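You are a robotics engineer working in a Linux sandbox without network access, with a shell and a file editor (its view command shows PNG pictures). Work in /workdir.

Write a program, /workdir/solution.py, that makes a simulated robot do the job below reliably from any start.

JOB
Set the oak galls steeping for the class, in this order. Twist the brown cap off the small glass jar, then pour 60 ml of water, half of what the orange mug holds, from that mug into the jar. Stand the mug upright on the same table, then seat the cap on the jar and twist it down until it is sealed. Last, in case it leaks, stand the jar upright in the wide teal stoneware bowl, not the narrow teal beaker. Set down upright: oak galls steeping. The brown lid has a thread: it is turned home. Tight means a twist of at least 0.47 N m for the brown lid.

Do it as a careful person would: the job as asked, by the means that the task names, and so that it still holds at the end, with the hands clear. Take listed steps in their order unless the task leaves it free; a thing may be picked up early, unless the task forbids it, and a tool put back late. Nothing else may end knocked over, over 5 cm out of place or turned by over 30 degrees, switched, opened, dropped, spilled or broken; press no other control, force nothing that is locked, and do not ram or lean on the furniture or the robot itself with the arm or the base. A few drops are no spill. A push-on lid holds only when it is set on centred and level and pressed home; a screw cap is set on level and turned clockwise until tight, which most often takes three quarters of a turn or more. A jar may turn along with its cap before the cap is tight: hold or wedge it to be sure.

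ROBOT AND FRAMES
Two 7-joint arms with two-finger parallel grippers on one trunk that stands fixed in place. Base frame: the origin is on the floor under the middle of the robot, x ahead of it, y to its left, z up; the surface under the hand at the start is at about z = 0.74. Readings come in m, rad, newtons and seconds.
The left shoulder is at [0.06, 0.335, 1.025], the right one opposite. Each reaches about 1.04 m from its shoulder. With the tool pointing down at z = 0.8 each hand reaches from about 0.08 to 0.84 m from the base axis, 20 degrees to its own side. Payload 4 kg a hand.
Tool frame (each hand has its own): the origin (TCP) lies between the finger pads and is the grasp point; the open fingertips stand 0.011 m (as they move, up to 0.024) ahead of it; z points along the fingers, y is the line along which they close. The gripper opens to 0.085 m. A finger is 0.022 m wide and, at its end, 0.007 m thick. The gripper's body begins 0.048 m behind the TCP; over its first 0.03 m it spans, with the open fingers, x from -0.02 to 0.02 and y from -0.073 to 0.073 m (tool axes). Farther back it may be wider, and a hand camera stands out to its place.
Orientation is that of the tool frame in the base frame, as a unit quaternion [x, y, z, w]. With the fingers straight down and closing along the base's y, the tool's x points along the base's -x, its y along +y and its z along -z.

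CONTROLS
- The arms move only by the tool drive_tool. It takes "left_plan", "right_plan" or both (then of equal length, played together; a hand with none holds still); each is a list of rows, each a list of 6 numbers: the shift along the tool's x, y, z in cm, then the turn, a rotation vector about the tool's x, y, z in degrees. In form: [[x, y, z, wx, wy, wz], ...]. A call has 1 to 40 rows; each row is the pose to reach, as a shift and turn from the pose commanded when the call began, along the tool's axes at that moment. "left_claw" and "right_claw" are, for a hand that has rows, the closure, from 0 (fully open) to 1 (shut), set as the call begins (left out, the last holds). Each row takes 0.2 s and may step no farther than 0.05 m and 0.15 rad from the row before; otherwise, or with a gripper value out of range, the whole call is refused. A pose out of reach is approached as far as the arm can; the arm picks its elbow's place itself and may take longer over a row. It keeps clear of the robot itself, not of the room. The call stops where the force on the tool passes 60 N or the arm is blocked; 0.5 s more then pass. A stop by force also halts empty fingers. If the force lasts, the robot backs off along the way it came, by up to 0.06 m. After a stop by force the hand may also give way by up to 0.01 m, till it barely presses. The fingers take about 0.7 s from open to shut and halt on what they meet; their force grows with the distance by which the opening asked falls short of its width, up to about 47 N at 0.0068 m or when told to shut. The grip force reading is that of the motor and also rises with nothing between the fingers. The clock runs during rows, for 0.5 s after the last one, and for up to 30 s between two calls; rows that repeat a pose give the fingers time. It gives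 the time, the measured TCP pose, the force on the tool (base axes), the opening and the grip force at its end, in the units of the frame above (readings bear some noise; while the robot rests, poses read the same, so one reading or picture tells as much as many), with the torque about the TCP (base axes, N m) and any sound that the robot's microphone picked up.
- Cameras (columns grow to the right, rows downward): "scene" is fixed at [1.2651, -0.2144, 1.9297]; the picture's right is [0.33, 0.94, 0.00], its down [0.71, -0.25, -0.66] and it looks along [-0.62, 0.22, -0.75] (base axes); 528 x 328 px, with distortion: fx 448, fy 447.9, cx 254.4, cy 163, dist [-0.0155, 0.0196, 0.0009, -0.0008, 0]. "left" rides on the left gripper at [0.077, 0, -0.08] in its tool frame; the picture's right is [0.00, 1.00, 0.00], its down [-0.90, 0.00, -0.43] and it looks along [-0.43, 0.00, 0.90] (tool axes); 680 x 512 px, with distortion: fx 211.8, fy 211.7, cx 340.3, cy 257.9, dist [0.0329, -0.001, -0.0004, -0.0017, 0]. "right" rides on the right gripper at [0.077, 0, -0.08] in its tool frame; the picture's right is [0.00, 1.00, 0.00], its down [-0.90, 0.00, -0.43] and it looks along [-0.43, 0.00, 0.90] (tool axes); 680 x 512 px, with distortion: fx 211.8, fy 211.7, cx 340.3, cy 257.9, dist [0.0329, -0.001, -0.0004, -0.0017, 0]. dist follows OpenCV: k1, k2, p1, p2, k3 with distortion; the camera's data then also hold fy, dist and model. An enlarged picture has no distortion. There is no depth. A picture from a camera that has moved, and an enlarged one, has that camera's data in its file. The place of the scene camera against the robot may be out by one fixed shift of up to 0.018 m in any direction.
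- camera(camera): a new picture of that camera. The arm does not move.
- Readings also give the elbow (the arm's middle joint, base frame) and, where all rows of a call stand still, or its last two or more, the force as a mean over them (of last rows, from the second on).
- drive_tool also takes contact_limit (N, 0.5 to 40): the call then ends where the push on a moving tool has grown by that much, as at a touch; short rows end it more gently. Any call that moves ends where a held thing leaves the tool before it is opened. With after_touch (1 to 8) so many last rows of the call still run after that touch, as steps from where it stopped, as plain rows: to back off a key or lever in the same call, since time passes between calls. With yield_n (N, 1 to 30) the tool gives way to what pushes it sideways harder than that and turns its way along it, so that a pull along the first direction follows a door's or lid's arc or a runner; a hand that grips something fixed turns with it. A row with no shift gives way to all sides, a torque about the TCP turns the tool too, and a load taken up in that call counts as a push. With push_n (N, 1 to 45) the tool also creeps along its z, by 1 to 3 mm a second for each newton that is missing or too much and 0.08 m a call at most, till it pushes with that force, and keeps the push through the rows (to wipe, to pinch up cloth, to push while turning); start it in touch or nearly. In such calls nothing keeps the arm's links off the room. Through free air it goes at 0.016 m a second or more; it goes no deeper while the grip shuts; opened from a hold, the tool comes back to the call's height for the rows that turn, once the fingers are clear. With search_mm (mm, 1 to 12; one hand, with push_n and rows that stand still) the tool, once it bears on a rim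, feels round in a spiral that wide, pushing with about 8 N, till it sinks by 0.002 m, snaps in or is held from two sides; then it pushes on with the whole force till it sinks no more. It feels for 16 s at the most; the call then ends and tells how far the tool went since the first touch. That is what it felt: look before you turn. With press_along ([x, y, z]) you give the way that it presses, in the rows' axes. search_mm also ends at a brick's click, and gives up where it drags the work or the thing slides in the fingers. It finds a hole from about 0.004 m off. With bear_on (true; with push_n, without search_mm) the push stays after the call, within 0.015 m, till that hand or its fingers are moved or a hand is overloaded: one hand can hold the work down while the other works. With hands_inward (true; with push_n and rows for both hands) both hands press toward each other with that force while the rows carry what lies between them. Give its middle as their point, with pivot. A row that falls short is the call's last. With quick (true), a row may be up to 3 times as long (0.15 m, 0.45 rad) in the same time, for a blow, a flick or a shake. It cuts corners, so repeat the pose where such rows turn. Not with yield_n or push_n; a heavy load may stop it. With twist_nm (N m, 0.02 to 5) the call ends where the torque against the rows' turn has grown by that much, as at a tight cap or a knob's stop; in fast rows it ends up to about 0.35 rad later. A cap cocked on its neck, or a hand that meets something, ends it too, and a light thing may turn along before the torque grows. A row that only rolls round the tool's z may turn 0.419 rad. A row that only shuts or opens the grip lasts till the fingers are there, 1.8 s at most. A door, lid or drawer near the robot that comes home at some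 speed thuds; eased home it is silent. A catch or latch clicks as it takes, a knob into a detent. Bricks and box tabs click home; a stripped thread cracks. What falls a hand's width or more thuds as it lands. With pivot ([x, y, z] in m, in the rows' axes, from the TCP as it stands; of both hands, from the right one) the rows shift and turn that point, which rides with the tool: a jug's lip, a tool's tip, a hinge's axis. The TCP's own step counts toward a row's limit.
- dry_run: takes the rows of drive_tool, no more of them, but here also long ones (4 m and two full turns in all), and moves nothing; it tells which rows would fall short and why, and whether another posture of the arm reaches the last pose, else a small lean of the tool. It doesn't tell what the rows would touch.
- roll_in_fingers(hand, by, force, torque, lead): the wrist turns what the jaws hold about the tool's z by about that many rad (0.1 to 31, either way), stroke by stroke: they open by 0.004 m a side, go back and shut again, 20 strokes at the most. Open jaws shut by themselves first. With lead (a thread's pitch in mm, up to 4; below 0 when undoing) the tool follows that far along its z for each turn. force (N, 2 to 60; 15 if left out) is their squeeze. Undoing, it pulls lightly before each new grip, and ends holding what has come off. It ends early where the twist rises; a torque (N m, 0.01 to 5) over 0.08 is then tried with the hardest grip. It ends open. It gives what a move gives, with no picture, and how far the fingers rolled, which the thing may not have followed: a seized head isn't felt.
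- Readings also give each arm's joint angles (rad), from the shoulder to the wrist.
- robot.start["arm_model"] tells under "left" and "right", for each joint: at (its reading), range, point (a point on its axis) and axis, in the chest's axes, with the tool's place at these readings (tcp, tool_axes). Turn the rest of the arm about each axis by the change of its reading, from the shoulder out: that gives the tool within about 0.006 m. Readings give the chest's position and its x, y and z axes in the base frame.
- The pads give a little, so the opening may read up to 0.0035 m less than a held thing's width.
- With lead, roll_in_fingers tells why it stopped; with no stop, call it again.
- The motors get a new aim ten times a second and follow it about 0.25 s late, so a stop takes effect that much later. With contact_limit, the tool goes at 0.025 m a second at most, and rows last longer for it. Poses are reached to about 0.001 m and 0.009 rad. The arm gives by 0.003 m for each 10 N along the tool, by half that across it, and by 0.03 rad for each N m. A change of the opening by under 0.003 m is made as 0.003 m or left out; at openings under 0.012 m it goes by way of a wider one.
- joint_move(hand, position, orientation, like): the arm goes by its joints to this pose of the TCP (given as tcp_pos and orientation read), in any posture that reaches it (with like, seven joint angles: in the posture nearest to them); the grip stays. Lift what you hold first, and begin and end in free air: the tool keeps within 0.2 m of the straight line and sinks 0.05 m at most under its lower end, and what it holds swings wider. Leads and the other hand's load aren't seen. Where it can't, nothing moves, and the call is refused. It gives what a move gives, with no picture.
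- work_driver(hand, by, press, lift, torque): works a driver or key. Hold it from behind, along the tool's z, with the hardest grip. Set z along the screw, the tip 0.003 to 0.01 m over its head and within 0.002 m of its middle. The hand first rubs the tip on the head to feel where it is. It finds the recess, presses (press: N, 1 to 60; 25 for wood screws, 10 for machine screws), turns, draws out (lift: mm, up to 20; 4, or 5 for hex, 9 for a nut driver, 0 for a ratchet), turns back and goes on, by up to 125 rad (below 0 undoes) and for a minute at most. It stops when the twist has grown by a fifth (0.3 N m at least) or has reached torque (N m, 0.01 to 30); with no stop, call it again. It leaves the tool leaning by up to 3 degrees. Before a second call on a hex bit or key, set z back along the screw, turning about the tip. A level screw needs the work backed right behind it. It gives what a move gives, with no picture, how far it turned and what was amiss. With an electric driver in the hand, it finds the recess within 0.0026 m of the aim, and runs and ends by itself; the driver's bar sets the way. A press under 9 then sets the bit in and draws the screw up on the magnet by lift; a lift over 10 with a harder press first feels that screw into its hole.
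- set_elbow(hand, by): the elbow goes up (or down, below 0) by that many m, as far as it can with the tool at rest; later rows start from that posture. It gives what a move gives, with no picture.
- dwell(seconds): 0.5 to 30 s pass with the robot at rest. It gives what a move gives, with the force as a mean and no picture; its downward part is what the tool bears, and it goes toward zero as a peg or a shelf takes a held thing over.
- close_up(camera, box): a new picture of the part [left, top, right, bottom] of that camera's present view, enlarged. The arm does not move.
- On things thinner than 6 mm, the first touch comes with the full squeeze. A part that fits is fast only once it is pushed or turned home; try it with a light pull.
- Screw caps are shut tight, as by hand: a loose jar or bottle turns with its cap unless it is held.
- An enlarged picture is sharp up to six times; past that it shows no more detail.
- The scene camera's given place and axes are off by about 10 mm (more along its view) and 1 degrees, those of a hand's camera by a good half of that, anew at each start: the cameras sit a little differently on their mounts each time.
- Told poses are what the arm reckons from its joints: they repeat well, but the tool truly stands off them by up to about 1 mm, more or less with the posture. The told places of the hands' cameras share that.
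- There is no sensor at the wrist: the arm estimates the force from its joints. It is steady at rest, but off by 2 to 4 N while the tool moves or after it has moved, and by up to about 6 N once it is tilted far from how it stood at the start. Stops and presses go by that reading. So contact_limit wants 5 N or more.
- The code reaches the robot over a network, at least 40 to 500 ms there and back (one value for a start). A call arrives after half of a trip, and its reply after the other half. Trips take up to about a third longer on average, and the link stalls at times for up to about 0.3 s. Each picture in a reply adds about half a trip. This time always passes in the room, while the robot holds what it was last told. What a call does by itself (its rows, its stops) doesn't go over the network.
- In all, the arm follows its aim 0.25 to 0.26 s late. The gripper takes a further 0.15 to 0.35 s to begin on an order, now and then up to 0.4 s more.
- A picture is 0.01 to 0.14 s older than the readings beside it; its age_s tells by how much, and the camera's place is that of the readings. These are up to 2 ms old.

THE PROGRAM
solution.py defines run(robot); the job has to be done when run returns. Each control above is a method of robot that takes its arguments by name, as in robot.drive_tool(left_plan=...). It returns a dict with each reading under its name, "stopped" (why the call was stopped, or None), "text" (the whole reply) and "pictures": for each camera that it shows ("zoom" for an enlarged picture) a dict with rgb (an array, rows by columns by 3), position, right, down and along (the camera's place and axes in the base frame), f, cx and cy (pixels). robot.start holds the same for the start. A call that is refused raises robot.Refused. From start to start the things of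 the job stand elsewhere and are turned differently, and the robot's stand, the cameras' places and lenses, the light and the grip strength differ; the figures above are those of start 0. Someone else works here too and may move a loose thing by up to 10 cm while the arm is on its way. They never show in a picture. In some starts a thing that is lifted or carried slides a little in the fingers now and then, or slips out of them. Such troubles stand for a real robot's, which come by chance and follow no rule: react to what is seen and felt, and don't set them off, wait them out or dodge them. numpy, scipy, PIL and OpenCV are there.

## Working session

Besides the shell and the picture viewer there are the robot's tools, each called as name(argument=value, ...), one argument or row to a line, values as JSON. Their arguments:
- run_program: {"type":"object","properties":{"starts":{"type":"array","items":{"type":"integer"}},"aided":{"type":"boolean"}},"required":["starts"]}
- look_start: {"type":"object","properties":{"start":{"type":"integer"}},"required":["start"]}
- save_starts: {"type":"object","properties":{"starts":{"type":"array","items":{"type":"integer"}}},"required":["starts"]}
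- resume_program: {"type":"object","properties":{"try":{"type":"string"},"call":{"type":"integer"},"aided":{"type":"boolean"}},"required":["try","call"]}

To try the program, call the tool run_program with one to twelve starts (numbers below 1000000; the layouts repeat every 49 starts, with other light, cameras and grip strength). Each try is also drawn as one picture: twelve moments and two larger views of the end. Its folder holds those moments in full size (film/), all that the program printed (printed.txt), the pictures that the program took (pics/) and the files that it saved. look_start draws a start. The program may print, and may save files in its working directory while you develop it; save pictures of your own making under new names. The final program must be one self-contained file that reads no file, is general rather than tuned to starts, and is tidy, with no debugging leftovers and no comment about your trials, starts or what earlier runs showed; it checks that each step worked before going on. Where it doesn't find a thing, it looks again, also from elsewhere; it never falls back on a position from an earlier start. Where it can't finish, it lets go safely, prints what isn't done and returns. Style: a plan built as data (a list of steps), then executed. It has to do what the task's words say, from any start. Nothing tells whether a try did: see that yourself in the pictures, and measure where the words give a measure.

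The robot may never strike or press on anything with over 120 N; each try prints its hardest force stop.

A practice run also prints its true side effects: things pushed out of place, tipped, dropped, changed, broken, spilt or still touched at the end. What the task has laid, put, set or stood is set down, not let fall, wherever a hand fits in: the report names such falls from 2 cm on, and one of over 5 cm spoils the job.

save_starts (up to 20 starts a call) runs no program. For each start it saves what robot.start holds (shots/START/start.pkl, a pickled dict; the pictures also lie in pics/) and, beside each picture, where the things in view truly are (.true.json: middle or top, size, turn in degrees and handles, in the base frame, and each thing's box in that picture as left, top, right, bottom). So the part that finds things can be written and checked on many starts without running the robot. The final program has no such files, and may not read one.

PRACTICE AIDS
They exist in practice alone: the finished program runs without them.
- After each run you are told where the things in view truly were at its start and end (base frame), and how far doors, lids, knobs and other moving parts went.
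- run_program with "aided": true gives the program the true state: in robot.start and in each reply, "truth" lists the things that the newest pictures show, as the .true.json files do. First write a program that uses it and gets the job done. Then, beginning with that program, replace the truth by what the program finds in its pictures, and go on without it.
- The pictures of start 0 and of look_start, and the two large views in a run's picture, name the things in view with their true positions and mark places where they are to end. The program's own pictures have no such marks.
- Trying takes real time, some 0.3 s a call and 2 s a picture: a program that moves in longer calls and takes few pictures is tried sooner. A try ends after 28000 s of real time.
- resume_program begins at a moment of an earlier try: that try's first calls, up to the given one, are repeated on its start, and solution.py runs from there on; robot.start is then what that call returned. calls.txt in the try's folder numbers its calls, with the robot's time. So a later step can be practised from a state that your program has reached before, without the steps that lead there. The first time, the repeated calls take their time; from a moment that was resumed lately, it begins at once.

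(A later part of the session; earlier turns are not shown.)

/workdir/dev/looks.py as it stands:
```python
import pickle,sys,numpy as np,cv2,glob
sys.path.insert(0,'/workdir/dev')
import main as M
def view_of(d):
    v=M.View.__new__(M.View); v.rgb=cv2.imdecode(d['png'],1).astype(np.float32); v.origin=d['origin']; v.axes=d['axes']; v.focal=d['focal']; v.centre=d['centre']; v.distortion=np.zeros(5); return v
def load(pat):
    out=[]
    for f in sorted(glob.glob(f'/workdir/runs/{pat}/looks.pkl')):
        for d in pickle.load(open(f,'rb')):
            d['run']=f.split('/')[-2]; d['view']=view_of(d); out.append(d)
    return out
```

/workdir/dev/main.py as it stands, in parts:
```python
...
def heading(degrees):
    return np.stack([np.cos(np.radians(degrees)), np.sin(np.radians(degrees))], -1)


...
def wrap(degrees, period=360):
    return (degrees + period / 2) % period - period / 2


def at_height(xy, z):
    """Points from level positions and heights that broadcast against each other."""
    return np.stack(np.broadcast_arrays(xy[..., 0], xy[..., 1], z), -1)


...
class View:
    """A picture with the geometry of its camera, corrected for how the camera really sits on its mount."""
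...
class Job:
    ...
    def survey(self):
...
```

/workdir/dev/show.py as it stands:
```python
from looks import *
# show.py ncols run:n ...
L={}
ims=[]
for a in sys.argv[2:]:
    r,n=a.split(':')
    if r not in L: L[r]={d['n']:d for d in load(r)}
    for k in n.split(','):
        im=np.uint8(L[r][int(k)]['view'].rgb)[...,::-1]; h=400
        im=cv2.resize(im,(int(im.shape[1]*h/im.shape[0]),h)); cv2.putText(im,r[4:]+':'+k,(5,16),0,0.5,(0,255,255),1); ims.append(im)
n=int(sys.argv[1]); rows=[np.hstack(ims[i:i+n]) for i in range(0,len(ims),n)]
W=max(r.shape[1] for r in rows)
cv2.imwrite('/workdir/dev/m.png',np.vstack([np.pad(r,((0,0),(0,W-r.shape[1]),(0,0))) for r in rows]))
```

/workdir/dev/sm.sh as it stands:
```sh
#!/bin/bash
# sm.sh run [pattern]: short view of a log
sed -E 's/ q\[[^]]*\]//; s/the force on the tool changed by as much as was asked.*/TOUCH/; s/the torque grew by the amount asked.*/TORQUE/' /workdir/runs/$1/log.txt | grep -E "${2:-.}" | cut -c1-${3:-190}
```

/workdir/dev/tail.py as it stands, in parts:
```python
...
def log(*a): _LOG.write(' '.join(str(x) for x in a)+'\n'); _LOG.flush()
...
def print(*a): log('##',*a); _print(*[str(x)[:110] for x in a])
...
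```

run_program(
  starts=[6,10,3,4,5,7],
  aided=true,
)

```text
start 6: the program ran to its end; ended at 315 s after 139 calls; force stops 0; side effects: spilled 58 ml or g; something was spilt; picture: runs/043_start6/film.png
truly, at the start (base frame, m): oak gall jar middle [0.372, -0.067, 0.789], turned -70.0 degrees; mug middle [0.353, 0.228, 0.787], turned -167.0 degrees; stoneware bowl middle [0.383, -0.254, 0.786], turned 12.0 degrees; brown lid middle [0.372, -0.067, 0.834], turned -70.0 degrees
truly, at the end (base frame, m): oak gall jar middle [0.461, 0.051, 0.789], turned -69.0 degrees; mug middle [0.299, 0.109, 0.787], turned 149.0 degrees; stoneware bowl middle [0.383, -0.254, 0.786], turned 12.0 degrees; yarn ball middle [0.61, 0.343, 0.78], turned -120.0 degrees; yarn ball middle [0.275, 0.58, 0.78], turned -100.0 degrees; yarn ball middle [0.677, 0.457, 0.78], turned 160.0 degrees; brown lid middle [0.481, -0.101, 0.747], turned 69.0 degrees; yarn ball middle [0.638, 0.587, 0.78], turned -180.0 degrees; yarn ball middle [0.729, 0.236, 0.78], turned 160.0 degrees
Poured 65 ml of 120 ml, by the level in the mug.
The oak galls are steeping.

start 10: the program ran to its end; ended at 298 s after 135 calls; force stops 0; side effects: spilled 57 ml or g; something was spilt; picture: runs/043_start10/film.png
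truly, at the start (base frame, m): oak gall jar middle [0.486, -0.125, 0.789], turned 114.0 degrees; mug middle [0.36, 0.045, 0.787], turned -161.0 degrees; stoneware bowl middle [0.434, -0.27, 0.786], turned 81.0 degrees; brown lid middle [0.486, -0.125, 0.834], turned 114.0 degrees
truly, at the end (base frame, m): oak gall jar middle [0.459, 0.051, 0.789], turned 114.0 degrees; mug middle [0.301, 0.108, 0.787], turned 150.0 degrees; stoneware bowl middle [0.434, -0.27, 0.786], turned 81.0 degrees; yarn ball middle [0.275, 0.48, 0.78], turned -100.0 degrees; yarn ball middle [0.61, 0.242, 0.78], turned -120.0 degrees; yarn ball middle [0.638, 0.487, 0.78], turned 180.0 degrees; yarn ball middle [0.541, 0.592, 0.78], turned 160.0 degrees; yarn ball middle [0.677, 0.357, 0.78], turned 160.0 degrees; brown lid middle [0.34, -0.1, 0.747], turned -106.0 degrees; yarn ball middle [0.341, 0.695, 0.78], turned 135.0 degrees
Poured 63 ml of 122 ml, by the level in the mug.
The oak galls are steeping.

start 3: the program ran to its end; ended at 361 s after 137 calls; force stops 0; side effects: spilled 58 ml or g; something was spilt; picture: runs/043_start3/film.png
truly, at the start (base frame, m): oak gall jar middle [0.258, -0.151, 0.789], turned 86.0 degrees; mug middle [0.334, 0.161, 0.787], turned -111.0 degrees; stoneware bowl middle [0.577, -0.302, 0.786], turned 84.0 degrees; brown lid middle [0.258, -0.151, 0.834], turned 86.0 degrees; yarn ball middle [0.61, 0.242, 0.78], turned -120.0 degrees
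truly, at the end (base frame, m): oak gall jar middle [0.46, 0.049, 0.789], turned 86.0 degrees; mug middle [0.298, 0.109, 0.787], turned 150.0 degrees; stoneware bowl middle [0.577, -0.302, 0.786], turned 84.0 degrees; yarn ball middle [0.275, 0.48, 0.78], turned -100.0 degrees; brown lid middle [0.321, -0.2, 0.747], turned -132.0 degrees; yarn ball middle [0.61, 0.242, 0.78], turned -120.0 degrees; yarn ball middle [0.638, 0.487, 0.78], turned 180.0 degrees; yarn ball middle [0.541, 0.592, 0.78], turned 160.0 degrees; yarn ball middle [0.677, 0.357, 0.78], turned 160.0 degrees; yarn ball middle [0.341, 0.695, 0.78], turned 135.0 degrees; yarn ball middle [0.465, 0.71, 0.78], turned 145.0 degrees
Poured 64 ml of 121 ml, by the level in the mug.
The oak galls are steeping.

start 4: the program ran to its end; ended at 316 s after 148 calls; force stops 0; side effects: spilled 58 ml or g; something was spilt; picture: runs/043_start4/film.png
truly, at the start (base frame, m): oak gall jar middle [0.285, -0.022, 0.789], turned -89.0 degrees; mug middle [0.4, 0.259, 0.787], turned 116.0 degrees; far class table top [0.8, 0.225, 0.74], turned -180.0 degrees; stoneware bowl middle [0.659, -0.219, 0.786], turned -72.0 degrees; brown lid middle [0.285, -0.022, 0.834], turned -89.0 degrees; yarn ball middle [0.61, 0.243, 0.78], turned -120.0 degrees; yarn ball middle [0.677, 0.357, 0.78], turned 160.0 degrees; yarn ball middle [0.275, 0.48, 0.78], turned -100.0 degrees; yarn ball middle [0.638, 0.487, 0.78], turned -180.0 degrees; yarn ball middle [0.762, 0.241, 0.78], turned 130.0 degrees; yarn ball middle [0.729, 0.136, 0.78], turned 160.0 degrees; yarn ball middle [0.541, 0.592, 0.78], turned 160.0 degrees
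truly, at the end (base frame, m): oak gall jar middle [0.46, 0.05, 0.789], turned -89.0 degrees; mug middle [0.3, 0.108, 0.787], turned 151.0 degrees; far class table top [0.8, 0.225, 0.74], turned -180.0 degrees; stoneware bowl middle [0.659, -0.219, 0.786], turned -72.0 degrees; yarn ball middle [0.275, 0.48, 0.78], turned -100.0 degrees; brown lid middle [0.285, -0.328, 0.747], turned 77.0 degrees; yarn ball middle [0.61, 0.243, 0.78], turned -120.0 degrees; yarn ball middle [0.638, 0.487, 0.78], turned -180.0 degrees; yarn ball middle [0.541, 0.592, 0.78], turned 160.0 degrees; yarn ball middle [0.677, 0.357, 0.78], turned 160.0 degrees; yarn ball middle [0.34, 0.695, 0.78], turned 135.0 degrees; yarn ball middle [0.465, 0.71, 0.78], turned 145.0 degrees
Setback in 'set mug and jar side by side': the mug is not at its station
Setback in 'twist the cap off the jar': the right arm stopped short (stopped in row 22 (right hand): the held 
Poured 65 ml of 120 ml, by the level in the mug.
The oak galls are steeping.

start 5: the program ran to its end; ended at 390 s after 186 calls; force stops 0; side effects: spilled 59 ml or g; something was spilt; picture: runs/043_start5/film.png
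truly, at the start (base frame, m): oak gall jar middle [0.499, -0.196, 0.789], turned -141.0 degrees; mug middle [0.376, 0.201, 0.787], turned -61.0 degrees; far class table top [0.8, 0.225, 0.74], turned -180.0 degrees; stoneware bowl middle [0.74, -0.266, 0.786], turned 81.0 degrees; brown lid middle [0.499, -0.196, 0.834], turned -141.0 degrees; yarn ball middle [0.61, 0.243, 0.78], turned -120.0 degrees
truly, at the end (base frame, m): oak gall jar middle [0.46, 0.049, 0.789], turned -139.0 degrees; mug middle [0.303, 0.11, 0.787], turned 171.0 degrees; far class table top [0.8, 0.225, 0.74], turned -180.0 degrees; stoneware bowl middle [0.74, -0.266, 0.786], turned 81.0 degrees; brown lid middle [0.381, -0.261, 0.747], turned -1.0 degrees; yarn ball middle [0.275, 0.48, 0.78], turned -100.0 degrees; yarn ball middle [0.61, 0.243, 0.78], turned -120.0 degrees; yarn ball middle [0.638, 0.487, 0.78], turned -180.0 degrees; yarn ball middle [0.541, 0.592, 0.78], turned 160.0 degrees; yarn ball middle [0.677, 0.357, 0.78], turned 160.0 degrees; yarn ball middle [0.34, 0.695, 0.78], turned 135.0 degrees; yarn ball middle [0.465, 0.71, 0.78], turned 145.0 degrees
Setback in 'set mug and jar side by side': the jar met something on its way down
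Setback in 'twist the cap off the jar': the jar is not at its station
Setback in 'pour 60 ml into the jar and stand the mug upright': the mug is out of place in the fingers
Poured 64 ml of 121 ml, by the level in the mug.
The oak galls are steeping.

start 7: the program ran to its end; ended at 329 s after 137 calls; force stops 0; side effects: spilled 58 ml or g; something was spilt; picture: runs/043_start7/film.png
truly, at the start (base frame, m): oak gall jar middle [0.335, -0.104, 0.789], turned 57.0 degrees; mug middle [0.282, 0.048, 0.787], turned -1.0 degrees; stoneware bowl middle [0.675, -0.201, 0.786], turned -159.0 degrees; brown lid middle [0.335, -0.104, 0.834], turned 57.0 degrees
truly, at the end (base frame, m): oak gall jar middle [0.461, 0.051, 0.789], turned 58.0 degrees; mug middle [0.3, 0.109, 0.787], turned 149.0 degrees; stoneware bowl middle [0.675, -0.201, 0.786], turned -159.0 degrees; yarn ball middle [0.275, 0.48, 0.78], turned -100.0 degrees; brown lid middle [0.322, -0.261, 0.747], turned -162.0 degrees; yarn ball middle [0.61, 0.242, 0.78], turned -120.0 degrees; yarn ball middle [0.638, 0.487, 0.78], turned 180.0 degrees; yarn ball middle [0.541, 0.592, 0.78], turned 160.0 degrees; yarn ball middle [0.677, 0.357, 0.78], turned 160.0 degrees; yarn ball middle [0.341, 0.695, 0.78], turned 135.0 degrees; yarn ball middle [0.465, 0.71, 0.78], turned 145.0 degrees
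Poured 64 ml of 121 ml, by the level in the mug.
The oak galls are steeping.
```

```bash
cd /workdir/dev; ./sm.sh 043_start4 . 200 | sed -n '/STEP set mug/,/STEP pour/p' | grep -v evidence | cut -c1-175 | awk 'NR<=22 || /Setback|STEP|held|cpu/ {print; next} {b[NR]=$0} END{}' ; echo ...; ./sm.sh 043_start4 . 250 | grep -B8 -A26 "the held" | grep -v evidence | head -48
```

```text
== STEP set mug and jar side by side
25 t65 {'left_plan': 5} [0.4075, 0.2447, 0.919] y109.6 l-0.3 t0.1 F[0.9, -0.5, -0.2] Mz0.01 w0.0853 
   LOC 26 mug z0.835 -> [0.4086 0.2438] err [0.7 0.9] moved [ 0.6 -0.2]
   handle 115.0 true 116.0
27 t70 {'left_plan': 22, 'contact_limit': 8} [0.4091, 0.2439, 0.8111] y110.0 l0.0 t-0.2 F[-1.3, -0.2, 0.5] Mz0.12 w0.0853 
28 t72 {'left_plan': 2, 'left_claw': 0.23} [0.4085, 0.2435, 0.8114] y110.0 l0.1 t0.1 F[-2.4, -0.2, 1.8] Mz0.07 w0.0784 
29 t73 {'left_plan': 1} [0.4099, 0.2434, 0.8134] y110.0 l-0.1 t-0.1 F[-0.2, 0.7, -3.7] Mz0.01 w0.0784 
30 t74 {'left_plan': 6} [0.3619, 0.1716, 0.8162] y127.5 l0.2 t-0.1 F[-1.2, 0.6, -4.3] Mz-0.04 w0.0784 
31 t76 {'left_plan': 6} [0.3149, 0.1003, 0.8146] y144.7 l0.1 t-0.0 F[-0.5, 0.9, -4.4] Mz-0.03 w0.0784 
32 t77 {'left_plan': 1, 'contact_limit': 8} [0.3154, 0.1001, 0.8114] y145.3 l0.1 t-0.0 F[-0.2, 1.3, -1.2] Mz0.06 w0.0784 
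33 t78 {'left_plan': 2, 'left_claw': 0.0} [0.3145, 0.1005, 0.8106] y145.3 l0.1 t-0.0 F[-0.3, 1.4, -1.0] Mz0.09 w0.0853 
34 t80 {'left_plan': 6} [0.3146, 0.1001, 0.9203] y145.3 l0.3 t0.0 F[0.2, 0.6, 0.9] Mz0.02 w0.0853 
35 t83 {'left_plan': 13} [0.3155, 0.0998, 0.9196] y60.1 l-0.1 t-0.1 F[-2.2, 0.3, 0.5] Mz0.06 w0.0853 
   LOC 36 mug z0.835 -> [0.3168 0.1011] err [0.9 0.5] moved [1.4 1. ]
   handle 251.0 true 152.0
   LOC 37 mug z0.835 -> [0.3168 0.1012] err [0.9 0.6] moved [-0.   0.1]
   handle 148.0 true 152.0
   LOC 38 mug z0.835 -> [0.3167 0.1011] err [0.8 0.6] moved [-0.  -0.1]
   handle 251.0 true 152.0
   LOC 39 mug z0.835 -> [0.3167 0.1011] err [0.8 0.6] moved [0. 0.]
   handle 252.0 true 152.0
   cpu 0.5 {'oak gall jar': ([0.285, -0.022, 0.789], -89.0, 0), 'mug': ([0.3, 0.109, 0.787], 152.0, 0), 'stoneware bowl': ([0.659, -0.219, 0.786], -72.0, 0), 'brown lid': ([0.
## Setback in 'set mug and jar side by side': the mug is not at its station
== STEP set mug and jar side by side
   cpu 0.6 {'oak gall jar': ([0.459, 0.05, 0.789], -90.0, 0), 'mug': ([0.3, 0.109, 0.787], 150.0, 0), 'stoneware bowl': ([0.659, -0.219, 0.786], -72.0, 0), 'brown lid': ([0.45
== STEP twist the cap off the jar
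95 t218 {'right_plan': 23} [0.3194, -0.2594, 0.8944] y-40.1 l0.1 t0.1 F[0.3, -0.3, -0.2] Mz-0.09 w0.0472 stopped in row 22 (right hand): the held thing left the tool; the comm
   cpu 0.3 {'oak gall jar': ([0.46, 0.05, 0.789], -89.0, 0), 'mug': ([0.3, 0.109, 0.787], 150.0, 0), 'stoneware bowl': ([0.659, -0.219, 0.786], -72.0, 0), 'brown lid': ([0.285
## Setback in 'twist the cap off the jar': the right arm stopped short (stopped in row 22 (right hand): the held thing left the tool; the commanded pose is now the measured on
== STEP twist the cap off the jar
   cpu 0.2 {'oak gall jar': ([0.46, 0.05, 0.789], -89.0, 0), 'mug': ([0.3, 0.109, 0.787], 150.0, 0), 'stoneware bowl': ([0.659, -0.219, 0.786], -72.0, 0), 'brown lid': ([0.285
== STEP pour 60 ml into the jar and stand the mug upright
...
87 t196 {'right_plan': 15} [0.4609, 0.0501, 0.8516] y-139.9 l-0.4 t-0.4 F[-0.9, -0.9, -0.6] Mz-0.02 w0.0721 
88 t198 {'right_plan': 2, 'right_claw': 0.44} [0.4609, 0.05, 0.8517] y-139.9 l-0.2 t-0.4 F[-0.9, -0.8, -0.2] Mz-0.04 w0.0592 
89 t202 {'right_plan': 15} [0.4609, 0.0501, 0.852] y-40.0 l-0.2 t-0.5 F[-1.8, 0.3, -0.3] Mz-0.06 w0.0592 
90 t203 {'right_plan': 2, 'right_claw': 0.16} [0.4614, 0.0499, 0.8521] y-40.0 l-0.2 t-0.5 F[0.5, -1.1, -0.8] Mz0.01 w0.0721 
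91 t206 {'right_plan': 15} [0.4618, 0.0502, 0.8516] y-140.4 l0.0 t0.3 F[-1.3, 0.7, -0.3] Mz0.05 w0.0721 
92 t208 {'right_plan': 2, 'right_claw': 0.44} [0.4617, 0.0504, 0.8521] y-140.5 l-0.0 t0.4 F[-0.9, 0.9, 1.1] Mz0.09 w0.0592 
93 t211 {'right_plan': 15} [0.4605, 0.0504, 0.8525] y-39.5 l0.2 t0.3 F[-4.3, -0.6, -0.6] Mz-0.03 w0.0592 
94 t213 {'right_plan': 7, 'contact_limit': 8} [0.4614, 0.0498, 0.8832] y-39.7 l0.2 t0.4 F[-1.2, 0.4, -2.2] Mz-0.01 w0.0592 
95 t218 {'right_plan': 23} [0.3194, -0.2594, 0.8944] y-40.1 l0.1 t0.1 F[0.3, -0.3, -0.2] Mz-0.09 w0.0472 stopped in row 22 (right hand): the held thing left the tool; the commanded pose is now the measured one heard: thud
96 t220 {'left_plan': 2, 'left_claw': 0.0} [0.4602, 0.0566, 0.7828] y-89.6 l-60.1 t-0.0 F[-1.1, -1.0, -1.2] Mz0.05 w0.0848 
97 t221 {'left_plan': 6} [0.4608, 0.1005, 0.8084] y-90.1 l-60.0 t-0.0 F[-1.0, -0.6, -1.6] Mz0.06 w0.0848 
98 t223 {'left_plan': 4} [0.4591, 0.0995, 0.928] y-90.1 l-59.9 t0.0 F[-1.3, 1.0, -1.4] Mz0.18 w0.0848 
99 t225 {'left_plan': 9} [0.4612, 0.1004, 0.9594] y-89.8 l-0.1 t0.1 F[-1.5, -1.0, -0.7] Mz0.09 w0.0848 
   cpu 0.3 {'oak gall jar': ([0.46, 0.05, 0.789], -89.0, 0), 'mug': ([0.3, 0.109, 0.787], 150.0, 0), 'stoneware bowl': ([0.659, -0.219, 0.786], -72.0, 0), 'brown lid': ([0.285, -0.328, 0.747], 77.0, 0)}
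## Setback in 'twist the cap off the jar': the right arm stopped short (stopped in row 22 (right hand): the held thing left the tool; the commanded pose is now the measured one)
== STEP twist the cap off the jar
100 t230 {'left_plan': 21} [0.3997, 0.3597, 1.0502] y129.8 l0.3 t0.1 F[-1.9, 0.7, -0.9] Mz0.06 w0.0848 
101 t231 {'right_plan': 2} [0.3199, -0.2604, 0.8724] y-40.2 l0.1 t-0.0 F[-1.8, -0.1, -0.5] Mz0.23 w0.0472 
   LOC 102 cap z0.755 -> [ 0.2862 -0.3275] err [1.2 0.5] moved [-33.8 -67.5]
103 t234 {'right_plan': 10} [0.2859, -0.3268, 0.8726] y-39.6 l0.0 t0.0 F[-0.1, -0.9, -0.2] Mz0.11 w0.0472 
   LOC 104 cap z0.755 -> [ 0.2861 -0.3278] err [1.1 0.2] moved [-0.1 -0.3]
   cpu 0.2 {'oak gall jar': ([0.46, 0.05, 0.789], -89.0, 0), 'mug': ([0.3, 0.109, 0.787], 150.0, 0), 'stoneware bowl': ([0.659, -0.219, 0.786], -72.0, 0), 'brown lid': ([0.285, -0.328, 0.747], 77.0, 0)}
== STEP pour 60 ml into the jar and stand the mug upright
105 t238 {'right_plan': 16} [0.4009, -0.3603, 1.0497] y-130.1 l-0.0 t0.1 F[-1.1, -0.3, -1.7] Mz0.08 w0.0472 
106 t241 {'left_plan': 11} [0.316, 0.1008, 0.9197] y59.7 l-0.1 t0.1 F[-0.7, 0.4, -0.3] Mz0.0 w0.0848 
   LOC 107 mug z0.835 -> [0.3168 0.1013] err [1.2 1.3] moved [-0.3  0.2]
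   handle 147.0 true 150.0
108 t242 {'left_plan': 5} [0.3165, 0.101, 0.9199] y89.8 l0.0 t0.2 F[-1.7, 0.5, -1.3] Mz-0.01 w0.0848 
110 t244 {'left_plan': 5} [0.3165, 0.1011, 0.9204] y119.7 l0.2 t0.0 F[-1.7, 1.4, -1.5] Mz-0.04 w0.0848 
   water 119.2
   water 120.4
   water 120.4
112 t246 {'left_plan': 8} [0.399, 0.3608, 1.0511] y130.1 l0.1 t-0.0 F[-0.5, 0.1, -2.2] Mz-0.06 w0.0848 
113 t251 {'right_plan': 22} [0.4615, 0.0497, 0.959] y-40.2 l0.3 t-0.1 F[-0.9, -1.0, -0.5] Mz0.16 w0.0472 
   LOC 114 jar z0.8235 -> [0.461  0.0501] err [1.  0.1] moved [0.  0.4]
115 t254 {'right_plan': 12} [0.4222, -0.1701, 0.981] y-14.9 l-0.5 t0.3 F[-0.7, 2.1, 0.7] Mz0.2 w0.0472 
116 t257 {'left_plan': 11} [0.3532, 0.1558, 0.96] y57.1 l0.1 t-0.1 F[-0.8, 0.6, 0.2] Mz0.02 w0.0848 
```

```bash
cd /workdir/dev; ./sm.sh 043_start5 . 250 | grep -v evidence | sed -n '/STEP set mug/,/STEP pour/p' | grep -B9 -A6 "Setback" | cut -c1-230 | sed "s/'stoneware.*//"; ./sm.sh 043_start5 . 250 | grep -v evidence | grep -B22 -A10 "out of place" | cut -c1-200 | sed "s/'stoneware.*//"; python show.py 4 043_start4:36,37 043_start5:$(grep -o "LOC [0-9]* held" ../runs/043_start5/log.txt | head -2 | awk '{printf "%s,",$2}' | sed 's/,$//')
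```

```text
46 t104 {'right_plan': 1} [0.4988, -0.1956, 0.8524] y-90.2 l-0.2 t-0.1 F[-0.8, 0.0, -3.2] Mz-0.04 w0.0588 
47 t105 {'right_plan': 1} [0.4897, -0.196, 0.8537] y-90.1 l0.2 t-0.1 F[0.4, -0.6, -3.2] Mz-0.08 w0.0588 
48 t107 {'right_plan': 9} [0.4756, -0.073, 0.8575] y-89.8 l-0.0 t0.2 F[-0.3, -4.0, 4.3] Mz0.01 w0.0588 
49 t110 {'right_plan': 9} [0.4613, 0.0489, 0.8574] y-90.0 l-0.4 t0.4 F[0.7, -5.4, 9.1] Mz0.01 w0.0588 
50 t111 {'right_plan': 2, 'contact_limit': 8} [0.4608, 0.0508, 0.8575] y-90.0 l0.0 t-0.2 F[-0.2, -0.8, -0.3] Mz0.04 w0.0588 stopped in row 2 (right hand): TOUCH
51 t112 {'right_plan': 2, 'contact_limit': 8} [0.461, 0.0505, 0.8576] y-90.0 l0.2 t0.0 F[-0.3, -0.3, -1.9] Mz0.02 w0.0588 stopped in row 2 (right hand): TOUCH
52 t114 {'right_plan': 2, 'right_claw': 0.0} [0.4608, 0.0496, 0.8577] y-90.0 l0.2 t0.0 F[0.2, -0.3, 0.3] Mz0.01 w0.0851 
53 t115 {'right_plan': 6} [0.4609, 0.0495, 0.9583] y-90.0 l0.4 t-0.2 F[0.0, -1.8, 0.7] Mz0.03 w0.0851 
   cpu 0.6 {'oak gall jar': ([0.461, 0.024, 0.789], -142.0, 0), 'mug': ([0.306, 0.105, 0.787], 158.0, 0), 
## Setback in 'set mug and jar side by side': the jar met something on its way down
== STEP set mug and jar side by side
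   cpu 0.0 {'oak gall jar': ([0.461, 0.024, 0.789], -142.0, 0), 'mug': ([0.306, 0.105, 0.787], 158.0, 0), 
== STEP twist the cap off the jar
54 t118 {'right_plan': 8} [0.4612, 0.0499, 0.9585] y-40.2 l0.1 t0.2 F[-0.2, -1.0, 0.1] Mz-0.02 w0.0851 
   LOC 55 jar z0.8405 -> [0.4616 0.0237] err [ 0.6 -0.3] moved [  0.6 -26.8]
56 t119 {'right_plan': 1} [0.4612, 0.024, 0.9588] y-40.1 l-0.1 t-0.1 F[0.7, -0.3, 0.1] Mz-0.08 w0.0851 
   LOC 57 jar z0.8405 -> [0.4619 0.0238] err [ 0.9 -0.2] moved [0.2 0.1]
   cpu 0.1 {'oak gall jar': ([0.461, 0.024, 0.789], -142.0, 0), 'mug': ([0.306, 0.105, 0.787], 158.0, 0), 
## Setback in 'twist the cap off the jar': the jar is not at its station
== STEP twist the cap off the jar
   LOC 58 jar z0.8405 -> [0.4617 0.0239] err [ 0.7 -0.1] moved [-0.2  0.1]
59 t125 {'right_plan': 23, 'contact_limit': 8} [0.462, 0.0234, 0.8484] y-39.6 l-0.4 t-0.4 F[-0.7, 0.0, 1.5] Mz0.15 w0.0851 
60 t126 {'right_plan': 2, 'right_claw': 0.44} [0.4619, 0.0234, 0.8487] y-39.6 l-0.4 t-0.4 F[-0.9, -0.5, 2.2] Mz0.17 w0.0584 
61 t127 {'right_plan': 1} [0.4609, 0.0239, 0.8516] y-39.9 l0.4 t0.2 F[0.0, -0.2, -1.8] Mz0.04 w0.0584 
62 t128 {'right_plan': 1} [0.4614, 0.0365, 0.8541] y-40.0 l0.1 t-0.1 F[0.9, -2.2, -0.3] Mz-0.02 w0.0584 
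120 t268 {'right_plan': 6} [0.4204, -0.17, 0.9793] y-14.8 l0.2 t0.6 F[-0.1, 0.1, -0.6] Mz0.06 w0.0851 
121 t270 {'left_plan': 10} [0.3498, 0.1597, 0.96] y64.9 l0.1 t0.2 F[-1.2, -0.8, 1.3] Mz-0.17 w0.0851 
122 t273 {'left_plan': 11} [0.3498, 0.1591, 0.9308] y65.1 l75.0 t-0.6 F[0.8, 0.1, 1.4] Mz-0.33 w0.0851 
123 t279 {'left_plan': 25, 'contact_limit': 8} [0.3476, 0.1597, 0.8103] y65.1 l74.9 t0.2 F[0.1, 2.1, 3.1] Mz-0.11 w0.0851 
   LOC 124 mug z0.835 -> [0.3203 0.0974] err [-2.4 -0.9] moved [-1.1 -2.6]
   LOC 125 jar z0.8235 -> [0.4604 0.0485] err [ 0.4 -0.5] moved [-0.  -1.5]
126 t283 {'left_plan': 13, 'contact_limit': 8} [0.323, 0.1032, 0.7944] y65.0 l75.0 t0.2 F[-0.4, 1.4, 0.1] Mz0.01 w0.0851 
127 t284 {'left_plan': 2, 'left_claw': 0.23} [0.3232, 0.1029, 0.7945] y65.0 l75.0 t0.2 F[0.6, 1.2, 0.8] Mz0.01 w0.0784 
   LOC 128 held z0.835 -> [0.3193 0.0974] err [-2.4 -0.8] moved [-2.2 -2.5]
129 t287 {'left_plan': 8} [0.3219, 0.1031, 0.9137] y65.0 l74.9 t0.1 F[0.9, 2.3, -3.7] Mz-0.21 w0.078 
130 t289 {'left_plan': 9} [0.4252, 0.1791, 0.9107] y65.0 l75.0 t0.2 F[0.0, -0.3, -4.0] Mz-0.13 w0.0766 
   LOC 131 held z0.835 -> None err None moved None
132 t292 {'left_plan': 9} [0.3231, 0.1028, 0.9141] y65.1 l75.3 t-0.0 F[1.2, 1.6, -3.3] Mz-0.31 w0.0766 
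133 t298 {'left_plan': 25, 'contact_limit': 8} [0.3231, 0.1031, 0.8016] y65.0 l74.8 t-0.3 F[0.7, -0.5, -0.9] Mz-0.4 w0.0766 stopped in row 25 (left hand): TOUCH
134 t300 {'left_plan': 2, 'left_claw': 0.0} [0.3231, 0.103, 0.8012] y65.0 l74.9 t-0.6 F[0.7, -0.9, 0.4] Mz-0.4 w0.0851 
135 t301 {'left_plan': 2, 'contact_limit': 8} [0.3223, 0.1025, 0.794] y65.0 l74.9 t0.5 F[1.4, -0.6, 2.6] Mz-0.41 w0.0851 
136 t303 {'left_plan': 7} [0.3495, 0.1599, 0.8105] y65.0 l75.1 t-0.2 F[0.3, -0.7, -1.1] Mz-0.24 w0.0851 
   LOC 137 mug z0.835 -> [0.3182 0.1063] err [-2.4 -0.7] moved [-3.2  6.3]
138 t304 {'left_plan': 1} [0.3494, 0.1595, 0.8102] y65.1 l75.1 t-0.2 F[0.2, -0.8, -1.1] Mz-0.23 w0.0851 
139 t305 {'left_plan': 5} [0.3493, 0.1591, 0.9308] y64.7 l74.6 t0.0 F[1.9, 0.2, -0.6] Mz-0.36 w0.0851 
140 t308 {'left_plan': 11} [0.3499, 0.1591, 0.9607] y65.1 l0.6 t-0.0 F[0.3, -0.2, 0.8] Mz-0.31 w0.0851 
   cpu 0.7 {'oak gall jar': ([0.46, 0.049, 0.789], -139.0, 0), 'mug': ([0.303, 0.111, 0.787], 167.0, 0), 
## Setback in 'pour 60 ml into the jar and stand the mug upright': the mug is out of place in the fingers
== STEP pour 60 ml into the jar and stand the mug upright
141 t312 {'right_plan': 17} [0.4003, -0.3603, 1.0504] y-129.9 l0.2 t0.1 F[0.7, 1.4, -0.4] Mz-0.12 w0.0851 
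142 t313 {'left_plan': 2} [0.3214, 0.1002, 0.9194] y60.2 l-0.4 t0.3 F[-0.3, -1.6, 1.2] Mz-0.15 w0.0851 
   LOC 143 mug z0.835 -> [0.3195 0.109 ] err [-1.  2.] moved [-1.9  9. ]
   handle 163.0 true 167.0
144 t315 {'left_plan': 1} [0.3196, 0.1083, 0.9204] y59.7 l0.2 t-0.1 F[0.7, -2.1, 2.3] Mz-0.19 w0.0851 
   LOC 145 mug z0.835 -> [0.3194 0.109 ] err [-1.1  2.1] moved [-0.   0.1]
   handle 164.0 true 167.0
146 t317 {'left_plan': 5} [0.3191, 0.1087, 0.9202] y89.6 l0.2 t-0.0 F[-0.4, 0.1, 1.0] Mz-0.17 w0.0851 
148 t318 {'left_plan': 5} [0.3196, 0.1085, 0.9201] y119.9 l-0.4 t0.1 F[-0.4, 1.0, 1.7] Mz-0.21 w0.0851 
```

View /workdir/dev/m.png

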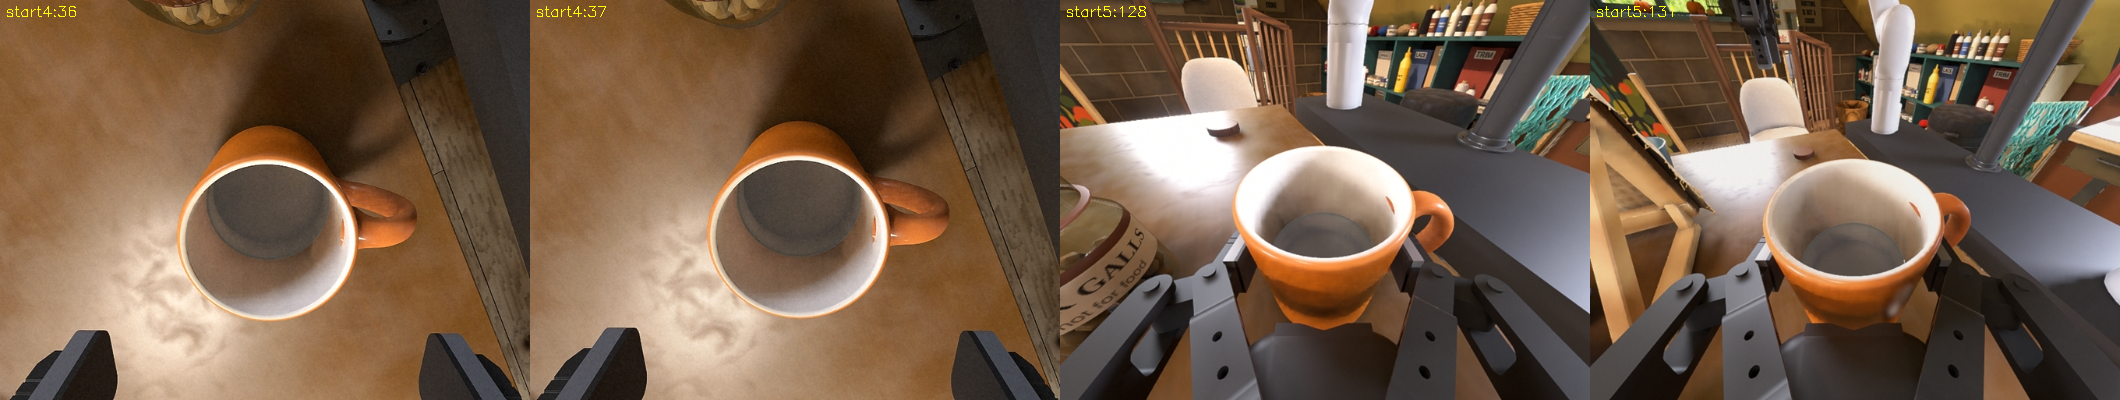

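```bash
cd /workdir/dev; cat > h3.py <<'EOF'
from looks import *
import re
from scipy.ndimage import gaussian_filter1d
norm=np.linalg.norm; heading=M.heading; at_height=M.at_height
def cases(pats):
    out=[]
    for pat in pats:
        T={}
        for f in glob.glob(f'/workdir/runs/{pat}/log.txt'):
            for m in re.finditer(r'LOC (\d+) mug.*\n\s+handle ([\d.]+) true ([-\d.]+)',open(f).read()): T[f.split('/')[-2],int(m[1])]=float(m[3])
        for d in load(pat):
            if (d['run'],d['n']) in T and d['found'] is not None and norm(d['found']-d['truth'])<0.006: out.append(([d['view']],d['found'],T[d['run'],d['n']],d['run']+':'+str(d['n'])))
    return out
def wide(pats):
    out=[]
    for pat in pats:
      for f in sorted(glob.glob(f'/workdir/runs/{pat}/survey.pkl')):
        S=pickle.load(open(f,'rb'))[:2]
        if len(S)<2 or 'mug' not in S[1]['truth']: continue
        V=[M.View({**p,'rgb':cv2.imdecode(p['rgb'],1)},s['cal']) for s in S for p in s['pics']]; m=S[1]['truth']['mug']
        out.append((V,np.array(m['centre'][:2])-0.018*heading(m['yaw']),m['yaw'],f.split('/')[-2]))
    return out
def score(view,centre,mode):
    ways = np.arange(360)[:, None, None]
    out, across = np.arange(0.051, 0.0705, 0.001)[:, None], np.arange(-0.009, 0.0091, 0.0005)
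    top = np.interp(out, [0.048, 0.058, 0.065, 0.070], [0.818, 0.816, 0.810, 0.800])
    points = at_height(centre + heading(ways) * out[..., None] + heading(ways + 90) * across[:, None], top)
    tones = view.tones(points)
    sideways, lengthways = tones[:, 1:, 4:] - tones[:, 1:, :-4], 2 * np.diff(tones, axis=1)[:, :, 2:-2]
    size = np.sqrt((sideways ** 2 + lengthways ** 2).sum(-1, keepdims=True))
    line = norm((sideways / (size + 1)).mean(1), axis=-1)
    red, green, blue = np.median(tones[:, :, 10:-10], axis=(1, 2)).T
    old=np.minimum(line[:, :6].max(1), line[:, -6:].max(1)) * (red > 1.1 * blue) * (green > 1.04 * blue)
    if mode==0: return old
    L=np.log(tones+0); 
    w={1:(1,0,-1),2:(1,-1,0),3:(1,-.5,-.5),4:(1,-1,0)}[mode]
    c=np.median(L@w,axis=1)
    mid=c[:,12:-12].mean(1); side=np.maximum(c[:,:3].mean(1),c[:,-3:].mean(1)); lo=np.minimum(c[:,:3].mean(1),c[:,-3:].mean(1))
    if mode==4: return old+np.clip((mid-(side+lo)/2)/0.1,-0.5,0.5)
    return old+np.clip((mid-side)/0.1,-0.5,0.5)*0.5
if __name__=='__main__':
  for C in (cases(['03[01]*','043*']),wide(['03[01]*','043*'])):
    for mode in range(5):
        R=[]
        for V,c,t,n in C:
            s=gaussian_filter1d(np.sort([score(v,c,mode) for v in V],0)[-3:].mean(0),2,mode='wrap'); dd=abs(M.wrap(np.arange(360)-t))
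            R.append((s[dd<8].max()-s[dd>15].max(),s[dd<8].max(),M.wrap(s.argmax()-t),n))
        R.sort(); print(mode,len(R),'med %.2f'%np.median([r[0] for r in R]),'bias %.1f'%np.median([r[2] for r in R]),[(round(float(r[0]),2),round(float(r[1]),2),r[3][4:]) for r in R[:7]])
EOF
python h3.py
```

```text
0 79 med 0.15 bias -3.0 [(-0.0, 0.3, 'start4:36'), (-0.0, 0.31, 'start4:39'), (-0.0, 0.32, 'start4:38'), (0.01, 0.27, 'start0:129'), (0.02, 0.26, 'start2:97'), (0.02, 0.25, 'start28:49'), (0.02, 0.31, 'start4:37')]
1 79 med 0.07 bias 0.0 [(-0.22, 0.24, 'start1:38'), (-0.19, 0.24, 'start1:98'), (-0.18, 0.23, 'start1:37'), (-0.15, 0.29, 'start1:123'), (-0.13, 0.22, 'start45:126'), (-0.11, 0.27, 'start45:51'), (-0.09, 0.27, 'start45:101')]
2 79 med 0.05 bias -2.0 [(-0.08, 0.21, 'start1:38'), (-0.06, 0.21, 'start1:98'), (-0.05, 0.24, 'start1:123'), (-0.01, 0.23, 'start1:37'), (-0.01, 0.25, 'start45:126'), (-0.01, 0.61, 'start1:26'), (-0.0, 0.27, 'start28:49')]
3 79 med 0.07 bias 0.0 [(-0.17, 0.22, 'start1:38'), (-0.15, 0.23, 'start1:98'), (-0.12, 0.26, 'start1:123'), (-0.11, 0.23, 'start1:37'), (-0.1, 0.27, 'start45:51'), (-0.08, 0.24, 'start45:49'), (-0.06, 0.23, 'start45:126')]
4 79 med 0.23 bias 1.0 [(-0.07, 0.53, 'start7:26'), (0.09, 0.52, 'start7:37'), (0.1, 0.5, 'start10:146'), (0.11, 0.5, 'start10:130'), (0.12, 0.69, 'start0:129'), (0.12, 0.57, 'start45:38'), (0.12, 0.62, 'start45:49')]
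0 14 med 0.40 bias 0.0 [(0.15, 0.37, 'start6'), (0.16, 0.38, 'start6'), (0.26, 0.43, 'start0'), (0.28, 0.52, 'start45'), (0.31, 0.55, 'start14'), (0.37, 0.66, 'start1'), (0.4, 0.62, 'start4')]
1 14 med 0.22 bias 0.0 [(0.06, 0.47, 'start2'), (0.07, 0.44, 'start7'), (0.08, 0.37, 'start6'), (0.12, 0.39, 'start6'), (0.15, 0.43, 'start5'), (0.21, 0.46, 'start28'), (0.22, 0.48, 'start0')]
2 14 med 0.27 bias 0.0 [(0.1, 0.32, 'start6'), (0.13, 0.33, 'start6'), (0.14, 0.47, 'start2'), (0.17, 0.45, 'start7'), (0.19, 0.44, 'start5'), (0.24, 0.45, 'start28'), (0.25, 0.52, 'start1')]
3 14 med 0.27 bias 0.0 [(0.07, 0.47, 'start2'), (0.09, 0.34, 'start6'), (0.1, 0.44, 'start7'), (0.14, 0.36, 'start6'), (0.14, 0.43, 'start5'), (0.23, 0.45, 'start28'), (0.26, 0.54, 'start1')]
4 14 med 0.27 bias -2.0 [(0.05, 0.58, 'start7'), (0.06, 0.65, 'start2'), (0.08, 0.62, 'start6'), (0.09, 0.63, 'start6'), (0.09, 0.59, 'start5'), (0.16, 0.61, 'start28'), (0.26, 0.76, 'start45')]
```

```bash
cd /workdir/dev; cat > h4.py <<'EOF'
from h3 import *
from scipy.optimize import minimize
def sc(view,centre,P,ways=np.arange(360)):
    r0,z0,a,b,tube,lo,hi,eps,c=P
    arc=heading(np.linspace(lo,hi,24))*(a,b)+(r0,z0)
    spine=at_height(centre+heading(ways)[:,None]*arc[:,:1],arc[:,1])
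    along=np.gradient(spine,axis=1); sight=spine-view.origin
    across=np.cross(along,sight); across/=norm(across,axis=-1,keepdims=True)
    along=np.cross(across,sight); along/=norm(along,axis=-1,keepdims=True)
    tot=0
    for s in (1,-1):
        o=spine+s*tube*across
        n,t=[((view.tones(o+eps*d)-view.tones(o-eps*d))**2).sum(-1) for d in (across,along)]
        tot=tot+((n-t)/(n+t+c)).mean(1)/2
    return tot
def report(C,P,k=3):
    R=[]
    for V,c,t,n in C:
        s=gaussian_filter1d(np.sort([sc(v,c,P) for v in V],0)[-k:].mean(0),1,mode='wrap'); dd=abs(M.wrap(np.arange(360)-t))
        R.append((s[dd<6].max()-s[dd>15].max(),s[dd<6].max(),M.wrap(s.argmax()-t),n))
    R.sort(); print(len(R),'med %.2f'%np.median([r[0] for r in R]),'err',np.percentile([r[2] for r in R],[0,50,100]),[(round(float(r[0]),2),round(float(r[1]),2),r[3][4:]) for r in R[:7]])
if __name__=='__main__':
    C=cases(['03[01]*','043*']); W=wide(['03[01]*','043*'])
    def PP(x): return (x[0]/1e3,x[1]/1e3,x[2]/1e3,x[3]/1e3,x[4]/1e3,-30,75,0.001,0.1)
    f=lambda x:-np.mean([sc(V[0],c,PP(x),t+np.arange(-2,3)).max() for V,c,t,n in C[::2]])
    best=None
    for x0 in ([38.5,790,30,24,6],[44,792,24,21,6],[41,788,27,26,5.5]):
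        r=minimize(f,x0,method='Nelder-Mead',options=dict(initial_simplex=np.r_[[x0],x0+np.diag([2,2,2,2,1])],xatol=0.1,fatol=1e-3)); print(np.round(r.x,1),r.fun)
        if best is None or r.fun<best.fun: best=r
    report(C,PP(best.x)); report(W,PP(best.x))
EOF
time python h4.py
```

```text
[ 40.1 790.6  29.7  22.8   6.5] -0.2770612835884094
[ 45.6 797.9  25.   27.3   6. ] -0.5322799682617188
[ 42.8 790.3  29.4  20.4   4.1] -0.30154693126678467
79 med 0.24 err [-1.  1.  2.] [(0.0, 0.24, 'start45:38'), (0.1, 0.38, 'start4:51'), (0.1, 0.38, 'start6:133'), (0.11, 0.36, 'start6:36'), (0.13, 0.4, 'start6:97'), (0.13, 0.29, 'start4:41'), (0.14, 0.34, 'start0:102')]
14 med 0.43 err [-2.  0.  2.] [(0.21, 0.48, 'start6'), (0.28, 0.49, 'start6'), (0.33, 0.57, 'start4'), (0.37, 0.62, 'start45'), (0.4, 0.6, 'start10'), (0.4, 0.62, 'start0'), (0.43, 0.76, 'start14')]
real	0m14.626s
user	0m13.017s
sys	0m1.418s
```

```bash
cd /workdir/dev; cat > h5.py <<'EOF'
from h4 import *
C=cases(['03[01]*','043*']); W=wide(['03[01]*','043*'])
def PP(x,lo=-30,hi=75,eps=0.001,c=0.1): return (x[0]/1e3,x[1]/1e3,x[2]/1e3,x[3]/1e3,x[4]/1e3,lo,hi,eps,c)
f=lambda x:-np.mean([sc(V[0],c,PP(x,-45,80),t+np.arange(-2,3)).max() for V,c,t,n in C])
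for x0 in ([45.6,797.9,25,27.3,6],[38.5,795,32,32,6],[42,800,28,25,5.5],[43,792,28,33,6]):
    r=minimize(f,x0,method='Nelder-Mead',options=dict(initial_simplex=np.r_[[x0],x0+np.diag([2,2,2,2,1])],xatol=0.1,fatol=1e-3)); print(np.round(r.x,1),r.fun)
    if x0[0]==45.6 or r.fun<best.fun: best=r
for lo,hi,eps,c in [(-45,80,.001,.1),(-70,85,.001,.1),(-15,80,.001,.1),(-45,80,.0015,.1),(-45,80,.0015,.3),(-45,80,.002,.3),(-45,80,.001,.03)]:
    print(lo,hi,eps,c); report(C,PP(best.x,lo,hi,eps,c)); report(W,PP(best.x,lo,hi,eps,c))
EOF
python h5.py | cut -c1-200
```

```text
[ 43.5 797.4  26.4  28.6   6.4] -0.5580847263336182
[ 42.4 795.1  28.5  29.9   6.4] -0.5545926690101624
[ 43.7 796.4  26.3  29.3   6.6] -0.5612985491752625
[ 43.9 793.1  27.1  30.5   6.7] -0.5611562728881836
-45 80 0.001 0.1
79 med 0.29 err [ -1.   1. 156.] [(-0.08, 0.11, 'start45:38'), (0.12, 0.27, 'start4:41'), (0.17, 0.32, 'start4:26'), (0.19, 0.33, 'start4:43'), (0.2, 0.32, 'start10:26'), (0.2, 0.35, 'start0:102'), (0
14 med 0.43 err [-1.  0.  2.] [(0.27, 0.49, 'start6'), (0.32, 0.5, 'start6'), (0.38, 0.61, 'start45'), (0.4, 0.61, 'start4'), (0.41, 0.73, 'start2'), (0.42, 0.6, 'start10'), (0.42, 0.73, 'start14')]
-70 85 0.001 0.1
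79 med 0.32 err [-149.    1.  129.] [(-0.07, 0.11, 'start45:38'), (-0.04, 0.06, 'start0:35'), (0.0, 0.12, 'start10:26'), (0.04, 0.13, 'start4:26'), (0.05, 0.15, 'start10:26'), (0.06, 0.23, 'start4:41'
14 med 0.43 err [-1.  0.  2.] [(0.25, 0.46, 'start6'), (0.31, 0.47, 'start6'), (0.36, 0.53, 'start0'), (0.39, 0.64, 'start2'), (0.39, 0.58, 'start7'), (0.41, 0.57, 'start10'), (0.43, 0.57, 'start4')]
-15 80 0.001 0.1
79 med 0.20 err [-103.    0.    2.] [(-0.04, 0.38, 'start6:98'), (-0.01, 0.42, 'start6:133'), (-0.01, 0.38, 'start6:38'), (-0.0, 0.39, 'start6:38'), (0.01, 0.38, 'start6:36'), (0.03, 0.3, 'start14:34'
14 med 0.43 err [-1.  0.  2.] [(0.24, 0.51, 'start6'), (0.35, 0.64, 'start45'), (0.36, 0.55, 'start6'), (0.37, 0.78, 'start14'), (0.38, 0.61, 'start4'), (0.42, 0.82, 'start5'), (0.43, 0.75, 'start1')]
-45 80 0.0015 0.1
79 med 0.27 err [-71.   1.   2.] [(-0.04, 0.14, 'start45:38'), (0.13, 0.46, 'start28:50'), (0.13, 0.32, 'start10:26'), (0.14, 0.32, 'start4:26'), (0.15, 0.3, 'start4:41'), (0.16, 0.33, 'start4:43'), (
14 med 0.42 err [-1.  0.  2.] [(0.29, 0.53, 'start6'), (0.3, 0.54, 'start6'), (0.37, 0.75, 'start2'), (0.37, 0.64, 'start4'), (0.39, 0.65, 'start45'), (0.4, 0.72, 'start1'), (0.42, 0.76, 'start14')]
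-45 80 0.0015 0.3
79 med 0.30 err [ -1.   1. 157.] [(-0.02, 0.15, 'start45:38'), (0.15, 0.28, 'start4:41'), (0.18, 0.34, 'start4:26'), (0.19, 0.32, 'start10:26'), (0.2, 0.4, 'start6:38'), (0.2, 0.35, 'start4:43'), (0.2
14 med 0.42 err [-1.  0.  2.] [(0.28, 0.5, 'start6'), (0.3, 0.49, 'start6'), (0.39, 0.61, 'start45'), (0.4, 0.73, 'start2'), (0.41, 0.62, 'start4'), (0.42, 0.6, 'start0'), (0.42, 0.73, 'start14')]
-45 80 0.002 0.3
79 med 0.28 err [-149.    1.    2.] [(-0.04, 0.16, 'start45:38'), (0.06, 0.24, 'start4:41'), (0.08, 0.27, 'start4:43'), (0.15, 0.33, 'start4:26'), (0.15, 0.3, 'start0:35'), (0.17, 0.45, 'start28:50'),
14 med 0.42 err [-2.  0.  2.] [(0.28, 0.53, 'start6'), (0.3, 0.53, 'start6'), (0.38, 0.63, 'start45'), (0.38, 0.75, 'start2'), (0.4, 0.63, 'start4'), (0.41, 0.74, 'start14'), (0.41, 0.61, 'start0')]
-45 80 0.001 0.03
79 med 0.26 err [ -1.   1. 156.] [(-0.11, 0.1, 'start45:38'), (0.11, 0.28, 'start4:41'), (0.12, 0.46, 'start28:125'), (0.13, 0.31, 'start4:26'), (0.15, 0.47, 'start28:50'), (0.16, 0.5, 'start28:149'),
14 med 0.42 err [-1.  0.  2.] [(0.29, 0.52, 'start6'), (0.31, 0.52, 'start6'), (0.36, 0.63, 'start4'), (0.39, 0.76, 'start2'), (0.39, 0.72, 'start1'), (0.39, 0.65, 'start45'), (0.41, 0.62, 'start10')]
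```

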